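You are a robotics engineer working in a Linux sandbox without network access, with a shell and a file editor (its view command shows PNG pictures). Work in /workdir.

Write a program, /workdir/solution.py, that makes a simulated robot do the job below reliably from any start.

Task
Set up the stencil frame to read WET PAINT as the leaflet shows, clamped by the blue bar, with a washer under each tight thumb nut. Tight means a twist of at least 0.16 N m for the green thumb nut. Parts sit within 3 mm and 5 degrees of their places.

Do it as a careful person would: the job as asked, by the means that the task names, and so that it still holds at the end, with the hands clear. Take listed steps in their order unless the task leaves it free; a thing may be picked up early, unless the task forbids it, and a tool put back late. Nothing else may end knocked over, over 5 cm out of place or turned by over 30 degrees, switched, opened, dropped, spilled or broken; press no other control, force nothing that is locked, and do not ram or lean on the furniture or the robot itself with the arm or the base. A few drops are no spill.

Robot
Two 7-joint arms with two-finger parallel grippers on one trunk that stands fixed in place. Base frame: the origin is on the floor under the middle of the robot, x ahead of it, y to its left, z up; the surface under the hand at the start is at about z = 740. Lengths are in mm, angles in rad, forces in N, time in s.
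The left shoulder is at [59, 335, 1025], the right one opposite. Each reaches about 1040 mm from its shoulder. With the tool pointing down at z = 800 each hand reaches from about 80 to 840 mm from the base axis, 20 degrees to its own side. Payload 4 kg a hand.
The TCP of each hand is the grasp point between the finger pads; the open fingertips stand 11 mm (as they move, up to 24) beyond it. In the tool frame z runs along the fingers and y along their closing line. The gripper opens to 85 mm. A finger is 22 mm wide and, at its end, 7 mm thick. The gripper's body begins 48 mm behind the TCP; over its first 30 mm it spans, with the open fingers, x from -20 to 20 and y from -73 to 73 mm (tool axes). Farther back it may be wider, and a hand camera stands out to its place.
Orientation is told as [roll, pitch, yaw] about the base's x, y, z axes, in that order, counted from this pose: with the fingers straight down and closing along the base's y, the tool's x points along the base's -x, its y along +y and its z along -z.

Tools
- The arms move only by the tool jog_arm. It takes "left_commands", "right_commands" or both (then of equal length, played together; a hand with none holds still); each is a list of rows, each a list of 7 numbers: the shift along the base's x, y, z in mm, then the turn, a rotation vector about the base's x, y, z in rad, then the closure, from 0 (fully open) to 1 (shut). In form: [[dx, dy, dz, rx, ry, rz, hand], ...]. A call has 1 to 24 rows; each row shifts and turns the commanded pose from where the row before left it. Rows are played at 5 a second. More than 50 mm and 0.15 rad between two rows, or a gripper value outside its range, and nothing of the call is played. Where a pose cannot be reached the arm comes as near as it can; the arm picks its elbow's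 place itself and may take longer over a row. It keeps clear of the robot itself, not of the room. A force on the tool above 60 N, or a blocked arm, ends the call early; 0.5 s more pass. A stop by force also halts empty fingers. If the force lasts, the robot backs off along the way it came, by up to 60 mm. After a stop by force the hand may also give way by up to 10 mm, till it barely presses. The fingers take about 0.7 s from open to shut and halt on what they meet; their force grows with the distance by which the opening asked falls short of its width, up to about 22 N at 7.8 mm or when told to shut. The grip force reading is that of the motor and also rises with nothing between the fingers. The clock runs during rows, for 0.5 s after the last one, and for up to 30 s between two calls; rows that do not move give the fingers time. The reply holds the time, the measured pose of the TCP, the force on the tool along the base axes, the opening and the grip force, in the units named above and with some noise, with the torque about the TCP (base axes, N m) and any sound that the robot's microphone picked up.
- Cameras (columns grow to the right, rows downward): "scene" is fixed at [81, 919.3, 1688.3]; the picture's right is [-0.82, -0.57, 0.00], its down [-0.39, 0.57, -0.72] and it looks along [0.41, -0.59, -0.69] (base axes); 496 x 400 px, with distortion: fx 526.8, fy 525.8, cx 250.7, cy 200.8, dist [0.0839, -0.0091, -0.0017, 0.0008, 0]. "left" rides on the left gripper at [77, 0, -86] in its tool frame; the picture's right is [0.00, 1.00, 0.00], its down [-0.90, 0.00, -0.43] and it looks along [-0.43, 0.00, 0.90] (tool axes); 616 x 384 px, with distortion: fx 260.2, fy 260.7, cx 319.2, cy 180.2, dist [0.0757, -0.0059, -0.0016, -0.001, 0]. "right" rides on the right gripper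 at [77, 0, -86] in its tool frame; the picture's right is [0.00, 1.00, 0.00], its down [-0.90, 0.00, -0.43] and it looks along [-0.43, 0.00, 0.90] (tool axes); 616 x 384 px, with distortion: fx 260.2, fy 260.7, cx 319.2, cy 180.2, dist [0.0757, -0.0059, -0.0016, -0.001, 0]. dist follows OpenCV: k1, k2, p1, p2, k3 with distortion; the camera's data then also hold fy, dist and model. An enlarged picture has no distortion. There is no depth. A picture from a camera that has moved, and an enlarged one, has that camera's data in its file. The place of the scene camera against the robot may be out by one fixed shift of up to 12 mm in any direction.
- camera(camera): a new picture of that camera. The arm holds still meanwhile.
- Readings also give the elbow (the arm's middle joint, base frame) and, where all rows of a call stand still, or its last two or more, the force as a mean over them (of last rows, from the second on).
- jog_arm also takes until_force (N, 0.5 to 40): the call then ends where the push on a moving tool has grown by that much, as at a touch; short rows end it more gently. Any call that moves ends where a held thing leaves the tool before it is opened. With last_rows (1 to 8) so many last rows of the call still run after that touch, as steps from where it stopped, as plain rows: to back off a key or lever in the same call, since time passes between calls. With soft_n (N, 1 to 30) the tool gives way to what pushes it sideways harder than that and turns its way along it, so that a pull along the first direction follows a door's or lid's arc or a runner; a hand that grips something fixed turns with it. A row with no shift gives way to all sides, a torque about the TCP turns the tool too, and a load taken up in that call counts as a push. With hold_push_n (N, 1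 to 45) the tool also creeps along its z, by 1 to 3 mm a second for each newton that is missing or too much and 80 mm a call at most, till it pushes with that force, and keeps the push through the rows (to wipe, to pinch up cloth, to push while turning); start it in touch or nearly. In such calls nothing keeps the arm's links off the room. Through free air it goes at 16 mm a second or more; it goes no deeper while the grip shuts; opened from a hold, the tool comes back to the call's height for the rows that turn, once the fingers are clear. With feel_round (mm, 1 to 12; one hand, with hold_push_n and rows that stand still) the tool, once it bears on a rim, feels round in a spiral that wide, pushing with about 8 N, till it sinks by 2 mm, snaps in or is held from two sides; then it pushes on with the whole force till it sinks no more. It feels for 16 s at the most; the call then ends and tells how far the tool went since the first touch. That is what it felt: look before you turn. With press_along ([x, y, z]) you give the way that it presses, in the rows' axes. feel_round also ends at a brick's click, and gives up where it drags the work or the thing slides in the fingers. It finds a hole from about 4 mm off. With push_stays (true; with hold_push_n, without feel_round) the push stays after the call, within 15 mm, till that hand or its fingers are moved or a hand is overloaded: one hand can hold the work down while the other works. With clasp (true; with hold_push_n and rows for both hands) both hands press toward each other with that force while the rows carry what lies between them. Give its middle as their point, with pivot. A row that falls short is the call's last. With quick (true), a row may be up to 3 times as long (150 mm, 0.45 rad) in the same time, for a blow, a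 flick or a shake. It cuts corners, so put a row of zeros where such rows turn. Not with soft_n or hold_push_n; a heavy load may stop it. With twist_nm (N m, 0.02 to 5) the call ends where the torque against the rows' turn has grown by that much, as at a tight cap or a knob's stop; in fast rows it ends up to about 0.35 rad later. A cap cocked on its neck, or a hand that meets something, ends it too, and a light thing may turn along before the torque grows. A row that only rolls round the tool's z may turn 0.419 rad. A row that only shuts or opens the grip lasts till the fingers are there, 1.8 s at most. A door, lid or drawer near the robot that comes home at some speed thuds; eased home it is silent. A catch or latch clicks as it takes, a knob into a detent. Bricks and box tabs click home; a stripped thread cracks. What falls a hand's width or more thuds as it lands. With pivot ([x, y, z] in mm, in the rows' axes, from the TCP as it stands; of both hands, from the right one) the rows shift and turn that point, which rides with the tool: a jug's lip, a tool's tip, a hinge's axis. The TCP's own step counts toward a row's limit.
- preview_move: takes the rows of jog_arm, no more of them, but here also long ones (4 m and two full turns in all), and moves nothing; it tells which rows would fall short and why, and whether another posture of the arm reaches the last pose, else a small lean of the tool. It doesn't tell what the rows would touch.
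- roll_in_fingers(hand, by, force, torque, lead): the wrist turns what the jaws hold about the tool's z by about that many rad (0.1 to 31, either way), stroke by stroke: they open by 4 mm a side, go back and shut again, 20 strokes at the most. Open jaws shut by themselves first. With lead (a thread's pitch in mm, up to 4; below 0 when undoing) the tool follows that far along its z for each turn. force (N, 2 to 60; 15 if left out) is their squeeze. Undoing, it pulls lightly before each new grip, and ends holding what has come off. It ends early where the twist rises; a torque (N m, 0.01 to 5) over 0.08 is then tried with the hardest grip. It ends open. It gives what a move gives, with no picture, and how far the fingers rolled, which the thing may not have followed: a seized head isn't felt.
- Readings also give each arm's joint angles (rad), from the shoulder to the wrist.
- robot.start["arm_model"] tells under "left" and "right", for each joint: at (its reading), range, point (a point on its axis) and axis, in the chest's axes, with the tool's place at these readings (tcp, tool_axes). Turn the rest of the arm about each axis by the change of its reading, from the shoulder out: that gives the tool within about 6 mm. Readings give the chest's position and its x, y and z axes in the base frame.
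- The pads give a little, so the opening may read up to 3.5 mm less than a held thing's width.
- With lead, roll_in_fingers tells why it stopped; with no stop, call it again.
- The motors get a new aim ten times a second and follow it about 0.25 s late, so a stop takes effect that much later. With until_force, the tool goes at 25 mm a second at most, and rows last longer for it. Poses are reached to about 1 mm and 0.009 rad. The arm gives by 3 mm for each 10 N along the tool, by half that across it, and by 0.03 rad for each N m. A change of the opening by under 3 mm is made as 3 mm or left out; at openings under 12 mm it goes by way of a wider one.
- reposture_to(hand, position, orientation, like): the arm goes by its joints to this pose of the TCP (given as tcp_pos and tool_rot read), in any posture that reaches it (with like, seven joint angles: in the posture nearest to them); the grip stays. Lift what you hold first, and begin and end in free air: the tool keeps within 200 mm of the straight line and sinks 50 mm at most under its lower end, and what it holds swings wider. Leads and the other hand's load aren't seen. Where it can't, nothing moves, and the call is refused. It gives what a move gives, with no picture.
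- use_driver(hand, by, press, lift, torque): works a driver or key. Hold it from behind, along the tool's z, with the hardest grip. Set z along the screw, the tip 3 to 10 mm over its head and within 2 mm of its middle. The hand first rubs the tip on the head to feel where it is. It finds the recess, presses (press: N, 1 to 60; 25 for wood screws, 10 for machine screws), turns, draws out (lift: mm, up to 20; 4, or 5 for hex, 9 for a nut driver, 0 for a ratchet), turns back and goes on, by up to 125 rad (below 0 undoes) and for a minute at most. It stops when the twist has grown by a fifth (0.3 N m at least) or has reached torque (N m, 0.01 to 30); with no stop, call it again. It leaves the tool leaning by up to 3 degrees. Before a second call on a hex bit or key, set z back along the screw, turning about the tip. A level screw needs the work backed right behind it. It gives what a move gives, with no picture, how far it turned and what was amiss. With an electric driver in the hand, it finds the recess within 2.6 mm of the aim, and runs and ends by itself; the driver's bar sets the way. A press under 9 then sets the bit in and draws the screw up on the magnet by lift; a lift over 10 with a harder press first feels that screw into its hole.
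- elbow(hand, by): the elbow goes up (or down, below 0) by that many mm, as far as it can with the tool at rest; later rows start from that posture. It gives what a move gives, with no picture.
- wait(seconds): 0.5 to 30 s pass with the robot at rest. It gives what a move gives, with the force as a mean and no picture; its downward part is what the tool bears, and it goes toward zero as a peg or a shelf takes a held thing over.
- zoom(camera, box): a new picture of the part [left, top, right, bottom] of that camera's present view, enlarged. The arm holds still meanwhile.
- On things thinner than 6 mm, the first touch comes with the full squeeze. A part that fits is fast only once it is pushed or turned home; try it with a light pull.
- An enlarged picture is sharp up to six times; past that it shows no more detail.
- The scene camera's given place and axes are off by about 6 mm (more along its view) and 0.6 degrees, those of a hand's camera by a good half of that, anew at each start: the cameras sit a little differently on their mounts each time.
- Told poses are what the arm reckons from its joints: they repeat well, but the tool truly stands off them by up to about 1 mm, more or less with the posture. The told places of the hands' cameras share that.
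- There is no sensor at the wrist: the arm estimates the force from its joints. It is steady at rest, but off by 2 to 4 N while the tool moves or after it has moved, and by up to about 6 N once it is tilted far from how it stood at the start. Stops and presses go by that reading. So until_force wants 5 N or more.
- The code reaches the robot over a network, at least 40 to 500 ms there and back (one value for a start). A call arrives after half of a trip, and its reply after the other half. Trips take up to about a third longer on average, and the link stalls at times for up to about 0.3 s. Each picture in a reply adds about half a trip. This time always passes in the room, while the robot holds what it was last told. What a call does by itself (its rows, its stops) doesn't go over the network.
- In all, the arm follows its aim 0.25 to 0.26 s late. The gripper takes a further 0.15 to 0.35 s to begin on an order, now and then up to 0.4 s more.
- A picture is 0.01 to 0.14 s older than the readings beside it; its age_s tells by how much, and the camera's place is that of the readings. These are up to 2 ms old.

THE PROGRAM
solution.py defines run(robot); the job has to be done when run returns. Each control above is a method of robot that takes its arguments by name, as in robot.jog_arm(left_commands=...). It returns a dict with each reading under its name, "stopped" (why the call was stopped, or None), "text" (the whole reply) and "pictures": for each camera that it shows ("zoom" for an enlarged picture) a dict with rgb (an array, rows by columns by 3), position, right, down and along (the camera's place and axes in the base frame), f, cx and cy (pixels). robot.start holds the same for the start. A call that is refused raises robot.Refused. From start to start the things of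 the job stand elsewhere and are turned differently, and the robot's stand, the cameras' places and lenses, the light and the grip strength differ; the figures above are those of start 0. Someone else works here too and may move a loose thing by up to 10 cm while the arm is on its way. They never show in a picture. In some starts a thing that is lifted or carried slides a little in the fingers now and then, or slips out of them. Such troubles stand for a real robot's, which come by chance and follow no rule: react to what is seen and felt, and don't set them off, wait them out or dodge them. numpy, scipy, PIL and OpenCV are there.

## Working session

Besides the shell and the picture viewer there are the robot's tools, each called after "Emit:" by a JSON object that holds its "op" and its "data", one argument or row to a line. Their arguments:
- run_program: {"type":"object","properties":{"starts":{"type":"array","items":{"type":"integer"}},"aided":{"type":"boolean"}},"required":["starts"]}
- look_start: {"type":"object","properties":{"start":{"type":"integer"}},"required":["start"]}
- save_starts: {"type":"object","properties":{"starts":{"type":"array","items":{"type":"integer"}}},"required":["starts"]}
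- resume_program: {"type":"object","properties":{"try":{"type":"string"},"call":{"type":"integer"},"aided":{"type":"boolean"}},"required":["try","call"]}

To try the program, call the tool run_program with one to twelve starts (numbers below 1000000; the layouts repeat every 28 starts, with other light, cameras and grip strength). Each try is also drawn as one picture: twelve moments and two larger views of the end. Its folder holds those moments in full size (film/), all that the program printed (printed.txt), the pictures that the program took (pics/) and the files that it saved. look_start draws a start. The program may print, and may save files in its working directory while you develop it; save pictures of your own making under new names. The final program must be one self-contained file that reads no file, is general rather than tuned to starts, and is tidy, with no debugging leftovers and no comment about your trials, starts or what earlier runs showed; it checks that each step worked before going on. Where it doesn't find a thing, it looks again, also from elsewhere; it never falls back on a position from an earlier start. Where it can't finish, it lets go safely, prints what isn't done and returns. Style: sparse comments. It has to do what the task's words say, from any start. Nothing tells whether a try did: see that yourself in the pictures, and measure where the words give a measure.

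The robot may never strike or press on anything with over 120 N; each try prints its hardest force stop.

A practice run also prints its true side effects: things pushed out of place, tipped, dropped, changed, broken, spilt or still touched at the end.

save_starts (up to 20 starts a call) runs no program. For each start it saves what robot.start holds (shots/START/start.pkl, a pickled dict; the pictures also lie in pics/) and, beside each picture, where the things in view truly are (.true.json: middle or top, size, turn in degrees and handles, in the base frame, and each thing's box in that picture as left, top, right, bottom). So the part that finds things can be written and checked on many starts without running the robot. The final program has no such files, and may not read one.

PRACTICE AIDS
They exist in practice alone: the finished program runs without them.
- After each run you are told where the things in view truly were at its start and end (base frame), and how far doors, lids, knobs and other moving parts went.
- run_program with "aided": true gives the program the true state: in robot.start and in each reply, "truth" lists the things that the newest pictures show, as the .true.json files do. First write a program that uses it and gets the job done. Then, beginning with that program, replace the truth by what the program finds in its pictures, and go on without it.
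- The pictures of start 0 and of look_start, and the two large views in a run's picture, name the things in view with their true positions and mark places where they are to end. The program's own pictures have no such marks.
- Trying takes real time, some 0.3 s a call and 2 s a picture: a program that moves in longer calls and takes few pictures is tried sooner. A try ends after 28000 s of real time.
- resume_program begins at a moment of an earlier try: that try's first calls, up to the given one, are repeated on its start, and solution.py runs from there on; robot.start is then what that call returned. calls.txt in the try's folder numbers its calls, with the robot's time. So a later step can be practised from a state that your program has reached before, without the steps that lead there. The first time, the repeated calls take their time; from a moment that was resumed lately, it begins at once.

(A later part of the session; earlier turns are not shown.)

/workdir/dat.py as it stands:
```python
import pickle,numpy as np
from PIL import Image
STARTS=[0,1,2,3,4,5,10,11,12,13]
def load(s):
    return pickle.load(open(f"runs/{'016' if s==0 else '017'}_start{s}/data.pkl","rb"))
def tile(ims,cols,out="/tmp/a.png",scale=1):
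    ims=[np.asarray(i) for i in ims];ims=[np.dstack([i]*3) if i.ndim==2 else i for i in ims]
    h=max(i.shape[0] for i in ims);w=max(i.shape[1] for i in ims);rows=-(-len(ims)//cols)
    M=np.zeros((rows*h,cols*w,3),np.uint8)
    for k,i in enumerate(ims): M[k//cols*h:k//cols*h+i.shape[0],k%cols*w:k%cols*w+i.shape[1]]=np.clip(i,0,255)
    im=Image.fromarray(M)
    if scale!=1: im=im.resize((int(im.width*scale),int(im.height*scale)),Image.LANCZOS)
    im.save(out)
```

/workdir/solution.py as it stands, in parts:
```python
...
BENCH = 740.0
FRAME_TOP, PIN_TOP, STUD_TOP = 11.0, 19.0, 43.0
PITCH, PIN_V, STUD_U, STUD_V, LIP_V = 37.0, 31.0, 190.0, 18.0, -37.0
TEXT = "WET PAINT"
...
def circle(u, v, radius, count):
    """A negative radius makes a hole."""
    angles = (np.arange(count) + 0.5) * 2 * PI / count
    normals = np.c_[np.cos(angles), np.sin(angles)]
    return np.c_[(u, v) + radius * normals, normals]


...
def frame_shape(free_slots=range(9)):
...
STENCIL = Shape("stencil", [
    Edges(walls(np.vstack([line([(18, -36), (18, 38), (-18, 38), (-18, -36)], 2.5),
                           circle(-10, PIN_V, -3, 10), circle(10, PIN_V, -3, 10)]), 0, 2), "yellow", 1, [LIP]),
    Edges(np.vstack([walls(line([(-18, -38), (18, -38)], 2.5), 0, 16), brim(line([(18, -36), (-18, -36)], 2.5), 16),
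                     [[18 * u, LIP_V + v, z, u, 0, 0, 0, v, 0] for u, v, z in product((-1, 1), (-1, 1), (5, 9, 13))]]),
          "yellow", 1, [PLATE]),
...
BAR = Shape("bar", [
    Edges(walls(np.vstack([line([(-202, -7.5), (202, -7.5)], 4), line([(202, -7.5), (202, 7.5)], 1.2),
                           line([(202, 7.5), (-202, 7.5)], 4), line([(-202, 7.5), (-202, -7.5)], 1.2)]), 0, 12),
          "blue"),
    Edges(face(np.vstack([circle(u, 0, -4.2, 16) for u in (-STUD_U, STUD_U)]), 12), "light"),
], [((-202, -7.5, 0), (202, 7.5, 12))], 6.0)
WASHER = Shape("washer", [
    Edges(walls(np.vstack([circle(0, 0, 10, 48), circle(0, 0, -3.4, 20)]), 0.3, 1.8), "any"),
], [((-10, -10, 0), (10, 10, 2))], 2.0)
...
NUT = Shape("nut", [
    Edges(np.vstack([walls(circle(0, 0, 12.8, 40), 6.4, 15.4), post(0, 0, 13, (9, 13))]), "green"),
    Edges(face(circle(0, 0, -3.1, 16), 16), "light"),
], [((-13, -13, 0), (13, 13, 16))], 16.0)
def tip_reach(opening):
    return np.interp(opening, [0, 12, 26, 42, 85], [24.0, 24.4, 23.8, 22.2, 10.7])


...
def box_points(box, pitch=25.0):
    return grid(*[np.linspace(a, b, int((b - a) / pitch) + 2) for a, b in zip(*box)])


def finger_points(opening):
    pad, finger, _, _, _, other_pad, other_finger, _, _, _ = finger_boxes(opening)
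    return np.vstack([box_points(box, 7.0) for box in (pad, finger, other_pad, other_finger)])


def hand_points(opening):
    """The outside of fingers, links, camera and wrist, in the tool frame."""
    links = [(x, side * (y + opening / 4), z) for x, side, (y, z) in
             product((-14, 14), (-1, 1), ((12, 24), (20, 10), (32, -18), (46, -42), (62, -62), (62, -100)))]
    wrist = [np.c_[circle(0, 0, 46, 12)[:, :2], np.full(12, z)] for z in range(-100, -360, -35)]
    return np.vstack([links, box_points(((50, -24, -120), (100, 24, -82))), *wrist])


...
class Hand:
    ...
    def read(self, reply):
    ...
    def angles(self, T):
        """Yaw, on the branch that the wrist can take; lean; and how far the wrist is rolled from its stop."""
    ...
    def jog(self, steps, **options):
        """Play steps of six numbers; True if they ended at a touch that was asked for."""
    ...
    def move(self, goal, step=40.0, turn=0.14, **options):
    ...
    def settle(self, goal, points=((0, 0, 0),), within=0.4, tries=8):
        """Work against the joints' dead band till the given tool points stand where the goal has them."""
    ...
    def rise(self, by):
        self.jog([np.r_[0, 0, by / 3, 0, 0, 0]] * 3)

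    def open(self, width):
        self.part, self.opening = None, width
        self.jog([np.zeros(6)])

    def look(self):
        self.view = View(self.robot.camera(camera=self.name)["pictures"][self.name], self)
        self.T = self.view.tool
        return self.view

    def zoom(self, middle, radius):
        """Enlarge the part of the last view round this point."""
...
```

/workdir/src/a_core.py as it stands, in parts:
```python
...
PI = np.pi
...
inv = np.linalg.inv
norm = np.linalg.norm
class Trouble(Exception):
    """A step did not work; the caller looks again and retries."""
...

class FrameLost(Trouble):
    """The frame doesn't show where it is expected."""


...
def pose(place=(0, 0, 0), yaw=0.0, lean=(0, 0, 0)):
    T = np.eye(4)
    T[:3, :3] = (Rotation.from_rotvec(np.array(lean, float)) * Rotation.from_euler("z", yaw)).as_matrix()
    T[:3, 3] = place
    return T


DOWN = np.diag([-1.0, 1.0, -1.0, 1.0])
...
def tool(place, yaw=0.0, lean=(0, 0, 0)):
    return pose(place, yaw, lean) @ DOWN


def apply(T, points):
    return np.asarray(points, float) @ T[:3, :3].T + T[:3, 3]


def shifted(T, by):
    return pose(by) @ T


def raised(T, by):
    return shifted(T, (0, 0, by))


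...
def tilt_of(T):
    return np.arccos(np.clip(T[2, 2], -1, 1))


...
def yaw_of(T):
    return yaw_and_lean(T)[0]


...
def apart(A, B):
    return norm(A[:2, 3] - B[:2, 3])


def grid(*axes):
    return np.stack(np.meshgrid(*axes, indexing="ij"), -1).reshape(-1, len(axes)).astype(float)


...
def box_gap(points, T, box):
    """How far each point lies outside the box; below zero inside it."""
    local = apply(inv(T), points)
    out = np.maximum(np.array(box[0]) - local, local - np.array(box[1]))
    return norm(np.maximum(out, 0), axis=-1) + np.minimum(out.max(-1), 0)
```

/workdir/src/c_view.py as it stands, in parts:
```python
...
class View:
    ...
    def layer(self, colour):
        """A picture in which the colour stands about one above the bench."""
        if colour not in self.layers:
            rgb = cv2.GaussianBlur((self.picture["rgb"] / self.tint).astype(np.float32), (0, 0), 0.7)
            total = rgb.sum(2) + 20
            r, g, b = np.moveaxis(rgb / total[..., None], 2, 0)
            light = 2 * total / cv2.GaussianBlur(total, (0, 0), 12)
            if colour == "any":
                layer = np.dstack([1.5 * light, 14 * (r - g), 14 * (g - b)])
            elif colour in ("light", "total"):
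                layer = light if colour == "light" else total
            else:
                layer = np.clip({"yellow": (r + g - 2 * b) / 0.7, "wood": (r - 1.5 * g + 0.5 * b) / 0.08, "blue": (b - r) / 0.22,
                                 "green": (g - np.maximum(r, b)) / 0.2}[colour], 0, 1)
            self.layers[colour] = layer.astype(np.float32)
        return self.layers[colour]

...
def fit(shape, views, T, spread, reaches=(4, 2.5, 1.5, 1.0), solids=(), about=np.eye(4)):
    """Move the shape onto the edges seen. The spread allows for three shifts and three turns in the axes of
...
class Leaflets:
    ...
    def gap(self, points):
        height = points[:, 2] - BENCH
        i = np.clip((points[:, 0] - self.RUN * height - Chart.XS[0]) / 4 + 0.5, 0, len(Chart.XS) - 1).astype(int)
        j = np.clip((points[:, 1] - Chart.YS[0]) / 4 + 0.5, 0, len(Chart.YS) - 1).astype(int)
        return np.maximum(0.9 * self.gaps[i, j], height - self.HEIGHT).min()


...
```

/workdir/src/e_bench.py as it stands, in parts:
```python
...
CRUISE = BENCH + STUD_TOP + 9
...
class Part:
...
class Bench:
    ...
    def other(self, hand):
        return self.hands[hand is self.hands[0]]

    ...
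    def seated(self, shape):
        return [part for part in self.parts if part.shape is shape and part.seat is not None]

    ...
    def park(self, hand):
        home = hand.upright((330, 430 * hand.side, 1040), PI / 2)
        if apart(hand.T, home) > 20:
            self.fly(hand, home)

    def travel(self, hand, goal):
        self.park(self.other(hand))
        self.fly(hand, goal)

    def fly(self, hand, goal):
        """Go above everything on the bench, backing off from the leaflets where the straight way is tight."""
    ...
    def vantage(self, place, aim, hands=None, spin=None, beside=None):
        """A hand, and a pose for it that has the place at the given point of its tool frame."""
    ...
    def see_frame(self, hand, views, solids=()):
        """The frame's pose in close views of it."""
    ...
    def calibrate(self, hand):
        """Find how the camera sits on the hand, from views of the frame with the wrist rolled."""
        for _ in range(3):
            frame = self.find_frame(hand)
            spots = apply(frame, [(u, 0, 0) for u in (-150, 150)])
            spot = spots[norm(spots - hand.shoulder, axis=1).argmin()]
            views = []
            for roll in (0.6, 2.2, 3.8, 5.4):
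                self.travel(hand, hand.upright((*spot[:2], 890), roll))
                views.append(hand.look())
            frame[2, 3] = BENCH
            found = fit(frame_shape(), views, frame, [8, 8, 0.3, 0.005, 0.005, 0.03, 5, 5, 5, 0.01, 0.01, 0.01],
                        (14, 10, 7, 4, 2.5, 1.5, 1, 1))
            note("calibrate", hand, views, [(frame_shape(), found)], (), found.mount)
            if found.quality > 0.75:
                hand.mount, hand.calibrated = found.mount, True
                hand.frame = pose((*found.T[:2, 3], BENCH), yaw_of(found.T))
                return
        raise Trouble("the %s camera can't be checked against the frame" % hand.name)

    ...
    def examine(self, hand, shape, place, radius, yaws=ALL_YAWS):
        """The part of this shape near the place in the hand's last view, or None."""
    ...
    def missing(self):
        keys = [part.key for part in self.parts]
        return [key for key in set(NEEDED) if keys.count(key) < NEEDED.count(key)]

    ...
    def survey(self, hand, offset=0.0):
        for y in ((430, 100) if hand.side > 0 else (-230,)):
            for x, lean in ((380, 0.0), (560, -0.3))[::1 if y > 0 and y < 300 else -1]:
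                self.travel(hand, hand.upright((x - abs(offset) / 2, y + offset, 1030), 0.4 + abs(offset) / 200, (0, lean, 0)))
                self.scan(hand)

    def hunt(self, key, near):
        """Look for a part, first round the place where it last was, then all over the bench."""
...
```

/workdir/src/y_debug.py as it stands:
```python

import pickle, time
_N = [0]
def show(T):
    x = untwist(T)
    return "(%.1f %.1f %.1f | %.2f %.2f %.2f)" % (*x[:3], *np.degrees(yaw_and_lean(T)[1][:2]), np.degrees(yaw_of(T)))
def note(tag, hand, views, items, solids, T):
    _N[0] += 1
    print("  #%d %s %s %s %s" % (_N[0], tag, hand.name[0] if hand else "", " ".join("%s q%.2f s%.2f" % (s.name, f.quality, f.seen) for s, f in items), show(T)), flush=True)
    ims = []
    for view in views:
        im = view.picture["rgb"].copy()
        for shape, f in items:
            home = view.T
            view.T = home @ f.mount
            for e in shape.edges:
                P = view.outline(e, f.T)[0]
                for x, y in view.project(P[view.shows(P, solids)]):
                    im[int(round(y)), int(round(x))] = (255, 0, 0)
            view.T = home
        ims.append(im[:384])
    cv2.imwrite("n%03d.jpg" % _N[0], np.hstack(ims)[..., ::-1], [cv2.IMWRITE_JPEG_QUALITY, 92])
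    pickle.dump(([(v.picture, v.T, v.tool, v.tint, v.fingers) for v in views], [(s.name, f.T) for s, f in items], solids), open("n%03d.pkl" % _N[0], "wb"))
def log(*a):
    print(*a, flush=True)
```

View /tmp/a.png

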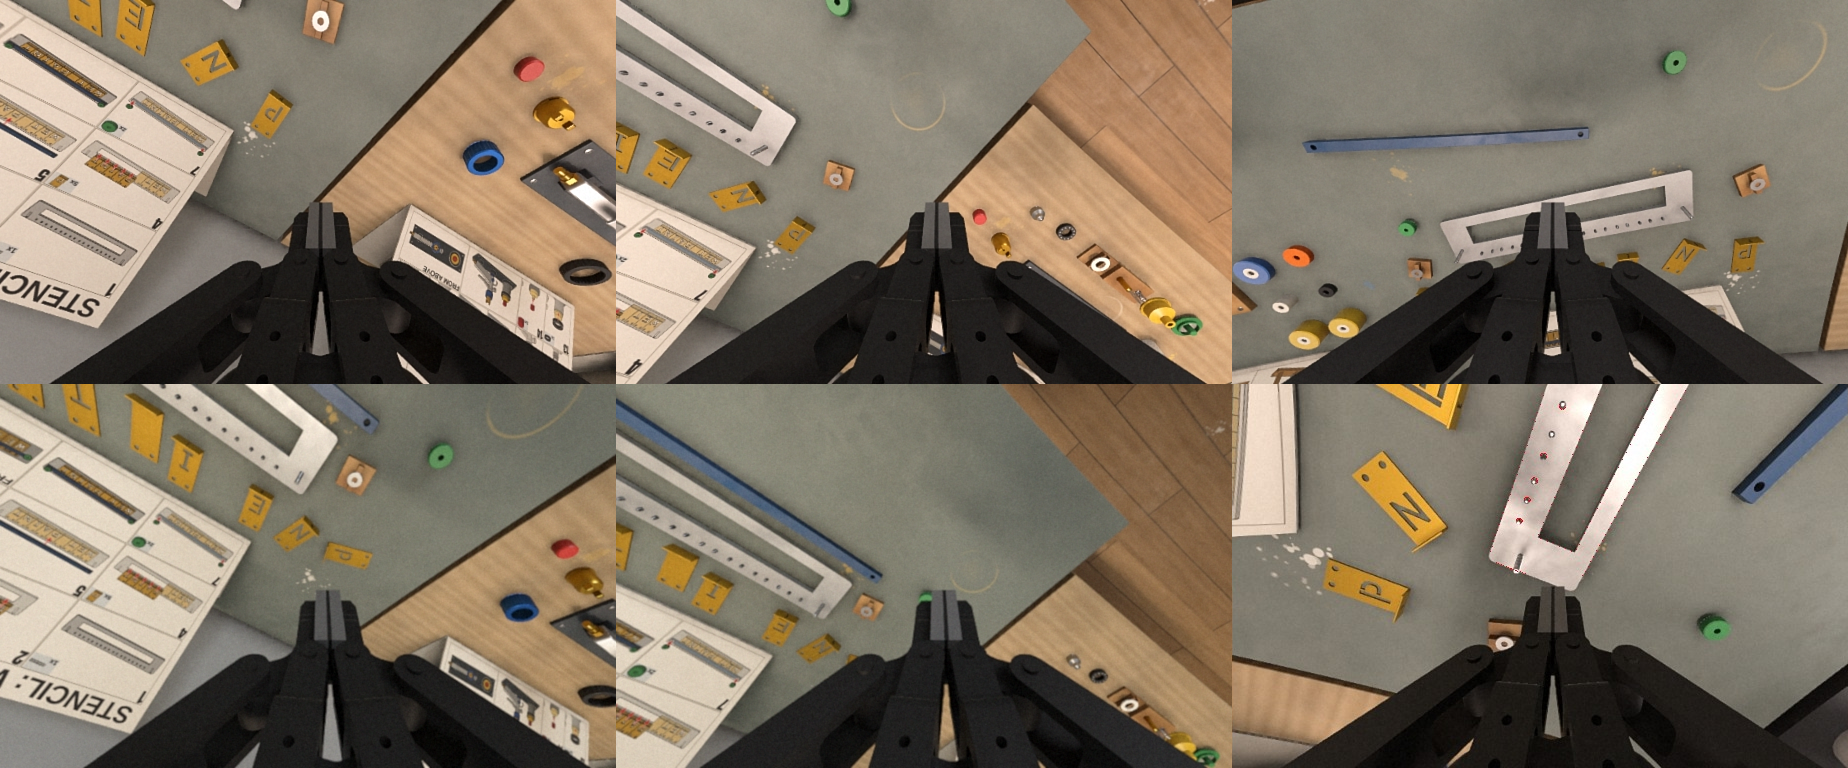

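```bash
cd /workdir; python - <<'E'
from dat import *
for f,(x,y) in (("runs/020_start6/pics/028_left.png",(443,62)),("runs/020_start8/pics/020_left.png",(441,73))):
    im=np.asarray(Image.open(f).convert("RGB")).astype(float);m=np.median(im[:200,100:520].reshape(-1,3),0);m/=m.mean()
    c=im[y-7:y+8,x-7:x+8]/m;t=c.sum(2)+20;print(np.round(np.percentile((c[...,1]-np.maximum(c[...,0],c[...,2]))/t,[10,50,90]),3),m)
    g=im/m;v=(g[...,1]-np.maximum(g[...,0],g[...,2]))/(g.sum(2)+20);print(np.percentile(v,[50,99,99.5]))
E
sed -i 's|(g - np.maximum(r, b)) / 0.2}|(g - np.maximum(r, b)) / 0.13}|' src/c_view.py
cat > src/f_job.py <<'E'

# ---------------------------------------------------------------- doing the job

# pinch: the gripped point; beyond: how far the fingertips pass it; floor: the least height of their corners;
# holes: the points that have to meet their pins; entry: their height over the bench when they first meet them.
Handling = namedtuple("Handling", "width opening pinch beyond floor holes entry")
HANDLING = {
    "stencil": Handling(2.0, 14.0, (0, LIP_V, 10), 5.5, 4.5, [(-10, PIN_V, 0), (10, PIN_V, 0), (0, LIP_V, 0)], PIN_TOP),
    "bar": Handling(15.0, 27.0, (0, 0, 8), 3.5, 4.0, [(-STUD_U, 0, 0), (STUD_U, 0, 0)], STUD_TOP),
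    "washer": Handling(20.0, 31.0, (0, 0, 1), 4.5, -8.0, [(0, 0, 0)], STUD_TOP),
    "nut": Handling(25.6, 38.0, (0, 0, 11), 7.0, 3.0, [(0, 0, 0)], STUD_TOP),
}
BAR_TOP, NUT_START, TIGHT = FRAME_TOP + 14, STUD_TOP - 10, 0.26
Plan = namedtuple("Plan", "cost hand grasp grip seat")


def grasps(part):
    """Tool poses in the part's axes: cost, the pose to close at, and the pose that the pads then give."""
    how, shape = HANDLING[part.shape.name], part.shape
    yaws = {"washer": grid([-PI / 2, PI / 2], [0, -0.25, 0.25]), "nut": grid(np.arange(12) * PI / 6, [0])}
    yaws = yaws.get(shape.name, grid([0, PI], [0]))
    shifts = {"stencil": (0, -6, 6), "bar": (0, -15, 15)}.get(shape.name, (0,))
    swings = (0, -0.1, 0.1) if shape is BAR else (0, -0.1, 0.1, -0.2, 0.2, -0.35, 0.35, -0.5, 0.5)
    cants = (0, -0.07, 0.07, -0.14, 0.14) if shape is STENCIL else (0,)
    tips = grid([-11, 11], [-how.opening / 2 - 5, how.opening / 2 + 5], [tip_reach(how.opening)])
    options = []
    for (yaw, skew), shift, swing, cant in product(yaws, shifts, swings, cants):
        pinch = pose(np.add(how.pinch, (shift, 0, 0)), yaw + skew)
        back = DOWN @ pose((0, 0, how.beyond - tip_reach(how.width)))
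        grasp, square = (pinch @ pose(lean=(angle, swing, 0)) @ back for angle in (cant, 0))
        lift = max(0, how.floor - apply(grasp, tips)[:, 2].min())
        cost = 60 * abs(swing) + 250 * abs(cant) + 40 * abs(skew) + 1.5 * abs(shift)
        options.append((cost, raised(grasp, lift), raised(square, lift)))
    return sorted(options, key=lambda option: option[0])


def turned(seat, shape):
    """The poses in the frame that are as good as this one."""
    count = {"stencil": 1, "bar": 2}.get(shape.name, 12)
    return [seat @ pose(yaw=2 * PI * k / count) for k in range(count)]


class Job(Bench):
    def __init__(self, robot):
        super().__init__(robot)
        self.steps = [(letter, pose((PITCH * (slot - 4), 0, FRAME_TOP))) for slot, letter in enumerate(TEXT)]
        self.steps.append(("bar", pose((0, STUD_V, FRAME_TOP + 2))))
        self.steps += [(key, pose((u, STUD_V, z))) for key, z in (("washer", BAR_TOP), ("nut", NUT_START))
                       for u in (-STUD_U, STUD_U)]

    # -------- choosing how to take a part

    def seat_for(self, hand, part, grip, seat):
        """The best way for the hand to bring the part to its seat with this grip, and its cost."""
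        options = []
        for option in turned(seat, part.shape):
            T = hand.frame @ option @ inv(grip)
            lean = tilt_of(T @ DOWN)
            if lean < 0.3 and hand.reaches(T, 20) and hand.reaches(raised(T, 45), 20):
                # The camera should be over free pins, over the frame when at a stud, and away from the other hand.
                toward = (inv(hand.frame) @ T)[0, 0]
                cost = {"stencil": -4 * toward, "bar": -10 * hand.side * T[1, 0]}.get(
                    part.shape.name, 30 + 30 * toward * np.sign(seat[0, 3]))
                options.append((cost + abs(hand.angles(T)[2] - PI), option))
        return min(options, key=lambda option: option[0], default=(None, None))

    def plan(self, part, seat):
        how, best = HANDLING[part.shape.name], None
        body, fingers = hand_points(how.opening), finger_points(how.opening)
        near = [(T, box) for T, box in self.solids(part) + [(self.hands[0].frame, box) for box in frame_shape().boxes]
                if box_gap(apply(part.T, how.pinch), T, box) < 60]
        for base, grasp, square in grasps(part):
            if best and base > best.cost + 10:
                break
            T = part.T @ grasp
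            hands = [hand for hand in self.hands if hand.reaches(T) and hand.reaches(raised(T, 50))]
            headroom = self.leaflets.gap(apply(T, body)) if hands else 0
            if headroom < 5:
                continue
            room = min([box_gap(apply(T, fingers), *solid).min() for solid in near], default=9)
            base += max(0, 20 - headroom) + 4 * max(0, 4 - room) + 150 * (room < 0)
            for hand in hands:
                extra, option = self.seat_for(hand, part, inv(square), seat)
                if option is None and part.shape is WASHER:
                    continue
                cost = base + (120 if option is None else extra) + apart(hand.T, T) / 100
                if best is None or cost < best.cost:
                    best = Plan(cost, hand, grasp, inv(square), option)
        return best

    # -------- taking

    def confirm(self, hand, part):
        """Look at the part from just above it; a part that has gone is struck off."""
        view = hand.look()
        if part.shape is BAR:
            found = fit(BAR, [view], part.T, [0.01, 3, 0.6, 0.004, 0.004, 0.01], (6, 4, 2, 1.5))
            note("confirm", hand, [view], [(BAR, found)], (), found.T)
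            now = Part(BAR, found.T) if found.quality > 0.7 else None
        else:
            guess = part.rest if part.shape is WASHER else part.T
            now = self.examine(hand, part.shape, np.r_[guess[:2, 3], BENCH], 9, yaw_of(guess) + np.radians(np.arange(-12, 13, 3)))
        if now is None or now.key != part.key:
            self.parts.remove(part)
            raise Gone("the %s isn't where it was" % part.name)
        part.T, part.rest = (pose(now.T[:3, 3], yaw_of(part.T)) if part.shape is NUT else now.T), now.rest

    def pick(self, part, plan):
        hand, how = plan.hand, HANDLING[part.shape.name]
        hand.opening = how.opening
        self.travel(hand, raised(part.T @ plan.grasp, 45))
        self.confirm(hand, part)
        goal = part.T @ plan.grasp
        hand.move(raised(goal, 18))
        hand.settle(raised(goal, 18), [(0, 0, 20)], within=0.7, tries=3)
        if hand.move(goal, step=6, until_force=8) and hand.T[2, 3] > goal[2, 3] + 2.5:
            raise Trouble("the fingers came down on something beside the %s" % part.name)
        log("  pick", show(inv(goal) @ hand.T))
        hand.open(0.0)
        if not 0.5 * how.width < hand.width < how.width + 2.5:
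            hand.open(how.opening)
            raise Trouble("the fingers missed the %s" % part.name)
        grip = inv(hand.T) @ part.T
        grip = shifted(plan.grip, (grip[:3, 3] - (inv(plan.grasp))[:3, 3]) * (part.shape is not STENCIL, 0, part.shape is not STENCIL))
        hand.part, hand.grip, hand.held_width, part.seat = part, grip, hand.width, None
        hand.rise(12)

    # -------- measuring what is held

    def see_grip(self, hand, views, solids=()):
        """Measure how the part sits in the fingers."""
        shape, best = hand.part.shape, None
        pads = inv(hand.grip) @ pose((0, 0, 18))
        for x, z, swing in ((0, 0, 0), (-4, 0, 0), (4, 0, 0), (0, 5, 0), (0, 0, -0.25), (0, 0, 0.25), (-9, 0, 0), (9, 0, 0)):
            start = hand.T @ hand.grip @ pads @ pose((x, 0, z), lean=(0, swing * (0.15 if shape is BAR else 1), 0)) @ inv(pads)
            reaches = {"bar": (10, 7, 4, 2.5, 1.5, 1), "stencil": (5, 3, 2, 1.2, 1)}.get(shape.name, (3, 2, 1.2, 0.8, 0.6))
            found = fit(shape, views, start, [4, 0.6, 3, 0.015, 0.1, 0.015], reaches, solids, pads)
            if best is None or found.quality > best.quality + 0.03:
                best = found
            if best.quality > 0.85:
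                break
        note("grip", hand, views, [(shape, best)], solids, inv(pads) @ inv(hand.grip) @ inv(hand.T) @ best.T @ pads)
        if best.quality < 0.55:
            raise Trouble("the %s doesn't sit well in the fingers" % hand.part.name)
        hand.grip = inv(hand.T) @ best.T

    def measure(self, hand):
        """The frame's pose, with the grip measured in the same pictures."""
        part, views = hand.part, [hand.look()]
        if part.shape in (WASHER, NUT):
            views.append(hand.zoom(apply(hand.T @ hand.grip, (0, 0, 8 * (part.shape is NUT))), 19))
        load = [(hand.T @ hand.grip, np.array(box) + [[-2], [2]]) for box in part.shape.boxes]
        frame = self.see_frame(hand, views[:1], load)
        if part.shape is BAR:
            views += self.see_stud(self.other(hand), frame, load)
        same = [solid for other in self.seated(STENCIL) for solid in other.solids()] if part.shape is STENCIL else []
        self.see_grip(hand, views[1:] if part.shape in (WASHER, NUT) else views, same)
        return frame

    def near_stud(self, hand):
        studs = apply(hand.frame, [(u, STUD_V, STUD_TOP) for u in (-STUD_U, STUD_U)])
        return studs[(hand.side * studs[:, 1]).argmax()]

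    def see_stud(self, helper, frame, load):
        """The helper's views of its end of the frame, shifted so that they agree with the given frame."""
        views = [helper.look(), helper.zoom(self.near_stud(helper), 38)]
        seen = self.see_frame(helper, views, load)
        for view in views:
            view.T = frame @ inv(seen) @ view.T
            view.fingers = [(frame @ inv(seen) @ T, box) for T, box in view.fingers]
        return views

    # -------- putting

    def line_up(self, hand, seat, within):
        """Bring the held part to a pose in the frame, looking till it is there."""
        holes = HANDLING[hand.part.shape.name].holes
        for attempt in range(5):
            frame = self.measure(hand)
            miss = apply(inv(frame) @ hand.T @ hand.grip, holes) - apply(seat, holes)
            log("  miss", np.round(miss, 2).tolist())
            goal = frame @ seat @ inv(hand.grip)
            if tilt_of(goal @ DOWN) > 0.45 or not hand.reaches(goal, 3):
                raise Trouble("the %s has turned too far in the fingers" % hand.part.name)
            if norm(miss[:, :2], axis=1).max() < within * (1 + 0.25 * attempt) and abs(miss[:, 2]).max() < 1.3:
                return goal
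            if abs(miss).max() > 3:
                hand.move(goal, step=10, turn=0.04, until_force=12)
            hand.settle(goal, apply(hand.grip, holes))
            if within > 1.5:
                return goal
        raise Trouble("the %s won't line up" % hand.part.name)

    def insert(self, hand, seat):
        part, how = hand.part, HANDLING[hand.part.shape.name]
        above = raised(seat, how.entry + 2.2 - seat[2, 3])
        # A stencil comes down a little way off its neighbour, till it is past the neighbour's lip.
        aside = sum(3 * np.sign(seat[0, 3] - other.seat[0, 3]) for other in self.seated(STENCIL)
                    if part.shape is STENCIL and apart(seat, other.seat) < 1.5 * PITCH)
        high = shifted(above, (aside, 0, 10))
        self.travel(hand, hand.frame @ raised(high, max(0, CRUISE + 12 * (part.shape is BAR) - BENCH - high[2, 3])) @ inv(hand.grip))
        if part.shape is BAR:
            helper = self.other(hand)
            helper.opening = 0.0
            self.fly(helper, self.vantage(self.near_stud(helper), (0, 55, 95), [helper], beside=hand.T)[1])
        for attempt in range(4):
            goal = self.line_up(hand, high if attempt == 0 else above, 9)
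            if attempt == 0:
                goal = raised(goal, -10)
                hand.move(goal, step=4, until_force=7)
            goal = self.line_up(hand, above, 0.55)
            drop = above[2, 3] - seat[2, 3] + (-2.5 if part.shape is BAR else 0.3)
            touched = hand.jog([np.r_[0, 0, -drop / 6, 0, 0, 0]] * 6, until_force=7)
            frame = self.measure(hand)
            miss = apply(inv(frame) @ hand.T @ hand.grip, how.holes) - apply(seat, how.holes)
            log("  down", touched, np.round(miss, 2).tolist())
            if miss[:, 2].max() < (2.5 if part.shape is STENCIL else 5.5):
                return
            hand.rise(goal[2, 3] + 2 - hand.T[2, 3])
        raise Trouble("the %s won't go on" % part.name)

    def free_spot(self, part):
        """The nearest bare place on the bench that both hands reach."""
        radius = 0.5 * norm(np.ptp(np.array(part.shape.boxes), axis=(0, 1))[:2])
        spots = [spot for spot in grid(np.arange(280, 680, 15), np.arange(-200, 280, 15), [BENCH])
                 if all(norm(spot + (0, 0, 330) - hand.shoulder) < hand.span - 60 for hand in self.hands)]
        spots = np.array(spots)
        solids = self.solids(part) + [(self.hands[0].frame, box) for box in frame_shape().boxes]
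        yaw = yaw_of(self.hands[0].frame)
        outline = box_points(((-202, -8, 0), (202, 8, 0)), 20) if part.shape is BAR else circle(0, 0, radius, 16) @ np.eye(4, 3) * (1, 1, 0)
        points = (spots[:, None] + apply(pose(yaw=yaw), outline)).reshape(-1, 3)
        room = np.min([box_gap(points, *solid) for solid in solids], axis=0).reshape(len(spots), -1).min(1)
        cost = norm(spots - part.T[:3, 3], axis=1) + 100 * np.maximum(0, 25 - room)
        return pose(spots[cost.argmin()], yaw)

    def set_down(self, hand):
        """Lay the held part on a free place; a washer goes back on its rest."""
        part = hand.part
        place = raised(part.rest, 16) if part.shape is WASHER else self.free_spot(part)
        count = {"washer": 2, "bar": 2}.get(part.shape.name, 8)
        goals = [place @ pose(yaw=2 * PI * k / count) @ inv(hand.grip) for k in range(count)]
        goal = min(goals, key=lambda T: 100 * (not hand.reaches(raised(T, 50))) + abs(hand.angles(T)[2] - hand.roll) / 4
                   + 2 * abs(T[1, 1]) * (part.shape is STENCIL))
        self.travel(hand, raised(goal, 12))
        hand.move(raised(goal, -1), step=5, until_force=7)
        part.T = goal @ hand.grip
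        hand.open(HANDLING[part.shape.name].opening)
        hand.rise(40)

    def release(self, hand, seat):
        """Let go, and look whether the part has stayed in its seat."""
        part, how = hand.part, HANDLING[hand.part.shape.name]
        hand.open(how.opening)
        if part.shape is NUT:
            seat = self.tighten(hand, seat)
        hand.rise(32)
        views = [hand.look()]
        others = [solid for other in self.seated(part.shape) for solid in other.solids()]
        frame = self.see_frame(hand, views, [(hand.frame @ seat, box) for box in part.shape.boxes])
        if part.shape is BAR:
            views += self.see_stud(self.other(hand), frame, [(hand.frame @ seat, box) for box in BAR.boxes])
        elif part.shape is not STENCIL:
            views = [hand.zoom(apply(frame @ seat, (0, 0, 8 * (part.shape is NUT))), 22)]
            others += [(frame, box) for box in frame_shape().boxes[2:] if part.shape is WASHER]
        found = fit(part.shape, views, frame @ seat, [1.5, 1.5, 2, 0.04, 0.04, 0.04], (4, 2.5, 1.5, 1), others)
        miss = apply(inv(frame) @ found.T, how.holes) - apply(seat, how.holes)
        note("seated", hand, views, [(part.shape, found)], others, inv(seat) @ inv(frame) @ found.T)
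        part.T = found.T
        if found.quality < 0.5 or abs(miss[:2]).max() > 2.0 or abs(miss).max() > 3.5:
            raise Trouble("the %s isn't in its seat" % part.name)
        part.seat = inv(frame) @ found.T

    def tighten(self, hand, seat):
        """Roll the nut down the stud till the twist is reached; returns its seat on the washer."""
        top = hand.T[2, 3]
        stud = apply(hand.frame @ seat, (0, 0, 0))
        goal = tool((*stud[:2], top), yaw_of(hand.T @ DOWN))
        hand.settle(goal)
        for _ in range(7):
            reply = self.robot.roll_in_fingers(hand=hand.name, by=20.0, lead=1.0, torque=TIGHT)
            stop = hand.read(reply)
            log("  roll", stop, reply["fingers rolled"], np.round(hand.T[:3, 3] - goal[:3, 3], 1), [t for t in reply["text"].splitlines() if ":" not in t or "twist" in t])
            if stop and "torque asked for" in stop:
                hand.opening = HANDLING["nut"].opening
                return raised(seat, BAR_TOP + 2 - NUT_START)
        raise Trouble("the nut doesn't tighten")

    # -------- the steps

    def choose(self, key, seat):
        """The loose part that is best for this seat, with the plan to take it."""
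        options = [(self.plan(part, seat), part) for part in self.parts if part.key == key and part.seat is None]
        goal = self.hands[0].frame @ seat
        return min(options, key=lambda o: (o[0].cost if o[0] else 400) + apart(o[1].T, goal) / 10, default=(None, None))

    def do(self, key, seat):
        near = None
        for attempt in range(10):
            part = hand = None
            try:
                if near is not None or key in self.missing():
                    self.hunt(key, near)
                near = None
                plan, part = self.choose(key, seat)
                if part is None:
                    break
                log("PLAN", part.name, show(part.T), plan and (round(plan.cost), plan.hand.name, show(plan.grasp @ DOWN), plan.seat is not None))
                if plan is None:
                    raise Trouble("out of reach")
                hand = plan.hand
                self.pick(part, plan)
                if plan.seat is None:
                    self.set_down(hand)
                    continue
                self.insert(hand, plan.seat)
                self.release(hand, plan.seat)
                return True
            except Trouble as trouble:
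                log("TROUBLE", trouble)
                if isinstance(trouble, (Dropped, Gone)):
                    near = part.T[:3, 3]
                    if part in self.parts:
                        self.parts.remove(part)
                    if hand:
                        hand.open(HANDLING[part.shape.name].opening)
                elif hand and hand.part:
                    self.set_down(hand)
        return False

    def run(self):
        for hand in self.hands:
            self.calibrate(hand)
            self.survey(hand)
        for key, seat in self.steps:
            if not self.do(key, seat):
                print("Not done:", repr(key))
                break
        for hand in self.hands:
            self.park(hand)


def run(robot):
    Job(robot).run()
E
python - <<'E'
p="/workdir/src/a_core.py";s=open(p).read()
s=s.replace('''class FrameLost''','''class Gone(Trouble):
    """The part doesn't show where it was last seen."""


class FrameLost''')
open(p,"w").write(s)
p="/workdir/src/e_bench.py";s=open(p).read()
s=s.replace("            views = []\n            for roll","            views = [hand.view]\n            for roll").replace("((430, 100) if","((380, 100) if")
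open(p,"w").write(s)
E
cat > mk.sh <<'E'
cd /workdir; cat src/[a-f]_*.py src/y_debug.py > solution.py; python -m py_compile solution.py
E
sh mk.sh
```

```text
[0.092 0.107 0.133] [1.05319149 1.0212766  0.92553191]
[-0.00385058  0.00695278  0.01629965]
[0.09  0.102 0.119] [1.06034483 1.04310345 0.89655172]
[-0.01955942  0.00522217  0.02454877]
```

Emit:
{"op": "run_program", "data": {
  "starts": [1]
}}

```text
start 1: the program ran to its end; ended at 955 s after 723 calls; force stops 3, the hardest at 67 N; side effects: none; picture: runs/021_start1/film.png
truly, at the start (base frame, mm): stencil frame middle [576.0, 231.0, 761.0], turned -89.0 degrees; letter stencil middle [696.0, 81.0, 748.0], turned -94.0 degrees; letter stencil middle [681.0, 337.0, 748.0], turned -91.0 degrees; letter stencil middle [770.0, -80.0, 748.0], turned 55.0 degrees; blank stencil middle [697.0, 195.0, 748.0], turned -92.0 degrees; letter stencil middle [761.0, 503.0, 748.0], turned 53.0 degrees; letter stencil middle [689.0, 15.0, 748.0], turned -101.0 degrees; letter stencil middle [689.0, 256.0, 748.0], turned -84.0 degrees; letter stencil middle [686.0, 396.0, 748.0], turned -85.0 degrees; letter stencil middle [693.0, 139.0, 748.0], turned -89.0 degrees; blue clamp bar middle [397.0, 197.0, 746.0], turned -81.0 degrees; steel washer middle [653.0, 508.0, 757.0], turned 59.0 degrees; steel washer middle [632.0, -83.0, 757.0], turned 86.0 degrees; green thumb nut middle [593.0, 572.0, 748.0], turned -135.0 degrees; green thumb nut middle [507.0, -52.0, 748.0], turned 99.0 degrees; orange end disc middle [520.0, -240.0, 745.0], turned 90.0 degrees
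truly, at the end (base frame, mm): stencil frame middle [571.0, 234.0, 761.0], turned -88.0 degrees; letter stencil middle [567.0, 384.0, 759.0], turned -91.0 degrees; letter stencil middle [568.0, 347.0, 759.0], turned -92.0 degrees; letter stencil middle [552.0, -121.0, 748.0], turned -90.0 degrees; blank stencil middle [697.0, 195.0, 748.0], turned -92.0 degrees; letter stencil middle [761.0, 503.0, 748.0], turned 53.0 degrees; letter stencil middle [689.0, 15.0, 748.0], turned -101.0 degrees; letter stencil middle [689.0, 256.0, 748.0], turned -84.0 degrees; letter stencil middle [686.0, 396.0, 748.0], turned -85.0 degrees; letter stencil middle [569.0, 309.0, 759.0], turned -90.0 degrees; blue clamp bar middle [397.0, 197.0, 746.0], turned -81.0 degrees; steel washer middle [653.0, 508.0, 757.0], turned 59.0 degrees; green thumb nut middle [593.0, 572.0, 748.0], turned -135.0 degrees; green thumb nut middle [507.0, -52.0, 748.0], turned 99.0 degrees; narrow blue ring middle [480.0, -455.0, 746.0], turned 90.0 degrees; narrow blue ring middle [530.0, -325.0, 746.0], turned 90.0 degrees
20.6 -241.9 740.4 | -0.07 -0.07 137.14)
  #135 examine 0.53 l rest q0.23 s1.00 (521.0 -238.9 740.1 | 0.04 0.01 132.57)
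  #136 examine 0.40 r rest q0.19 s0.79 (520.7 -240.8 740.2 | -0.08 0.04 132.19)
  #137 examine 0.53 r rest q0.26 s1.00 (521.4 -239.5 740.3 | -0.01 -0.12 174.65)
PLAN T stencil (550.0 -125.0 740.0 | 0.00 -0.00 -88.90) (3, 'left', '(0.0 -37.0 28.8 | 0.00 0.00 180.00)', True)
  #138 examine 0.73 l stencil q0.95 s0.95 (556.5 -117.7 739.8 | -0.13 0.12 -86.89)
  pick (0.3 -0.1 -0.1 | -0.10 0.05 0.23)
  #139 frame l frame q0.94 s0.27 (0.0 -0.4 0.1 | 0.02 0.02 -0.01)
  #140 grip l stencil q0.75 s0.65 (-0.8 0.0 2.9 | -0.04 -0.26 -0.22)
  miss [[-1.52, 0.72, 19.09], [-1.52, 0.7, 18.94], [-1.57, 0.71, 18.51]]
  #141 frame l frame q0.98 s0.24 (-0.3 0.3 -0.1 | -0.01 0.02 -0.04)
  #142 grip l stencil q0.71 s0.57 (1.2 0.6 0.7 | 1.03 -0.17 -0.43)
  miss [[4.25, -0.53, 5.47], [4.25, -0.37, 5.54], [4.79, -0.44, 4.37]]
  #143 frame l frame q1.00 s0.21 (0.1 0.1 -0.1 | -0.01 0.07 0.04)
  #144 grip l stencil q0.55 s0.62 (4.2 0.2 -4.0 | -0.82 2.50 2.45)
TROUBLE the T stencil doesn't sit well in the fingers
  #145 examine 0.53 r rest q0.24 s1.00 (520.0 -241.0 740.0 | -0.01 -0.08 45.42)
  #146 examine 0.53 l rest q0.26 s1.00 (520.9 -238.9 740.1 | -0.02 0.02 133.75)
  #147 examine 0.40 r rest q0.23 s0.86 (521.1 -241.2 740.1 | -0.01 0.03 -106.01)
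  #148 examine 0.52 r rest q0.22 s1.00 (520.3 -239.5 740.3 | -0.01 -0.23 177.07)
PLAN T stencil (550.0 -125.0 740.0 | 0.00 -0.00 -88.91) (3, 'left', '(0.0 -37.0 28.8 | 0.00 0.00 180.00)', True)
  #149 examine 0.79 l stencil q0.94 s0.95 (550.0 -125.0 740.0 | -0.16 0.09 -89.15)
  pick (-0.3 -0.5 0.2 | -0.08 0.13 0.15)
  #150 frame l frame q0.95 s0.27 (0.3 -0.1 -0.1 | 0.09 0.13 0.01)
  #151 grip l stencil q0.76 s0.65 (-0.4 -0.3 2.2 | -0.13 -0.20 -0.42)
  miss [[-0.46, 0.61, 18.95], [-0.46, 0.65, 18.9], [-0.33, 0.63, 19.26]]
  #152 frame l frame q0.99 s0.23 (-0.4 0.3 0.1 | 0.03 -0.03 -0.08)
  #153 grip l stencil q0.73 s0.58 (1.3 1.2 -0.2 | 1.14 0.23 -0.21)
  miss [[4.82, -0.68, 6.62], [4.82, -0.55, 6.62], [5.26, -0.59, 4.92]]
  #154 frame l frame q0.98 s0.21 (0.0 -0.3 -0.4 | 0.02 -0.00 0.04)
  #155 grip l stencil q0.63 s0.60 (5.3 1.1 -2.2 | 0.34 -4.91 -0.12)
  miss [[4.09, -0.14, 3.22], [4.01, -0.13, 1.41], [4.02, -0.13, 1.65]]
  #156 frame l frame q1.00 s0.22 (0.0 -0.2 -0.2 | -0.02 -0.04 0.01)
  #157 grip l stencil q0.52 s0.62 (1.2 0.4 -2.3 | -0.88 4.34 2.86)
TROUBLE the T stencil doesn't sit well in the fingers
Not done: 'T'
```

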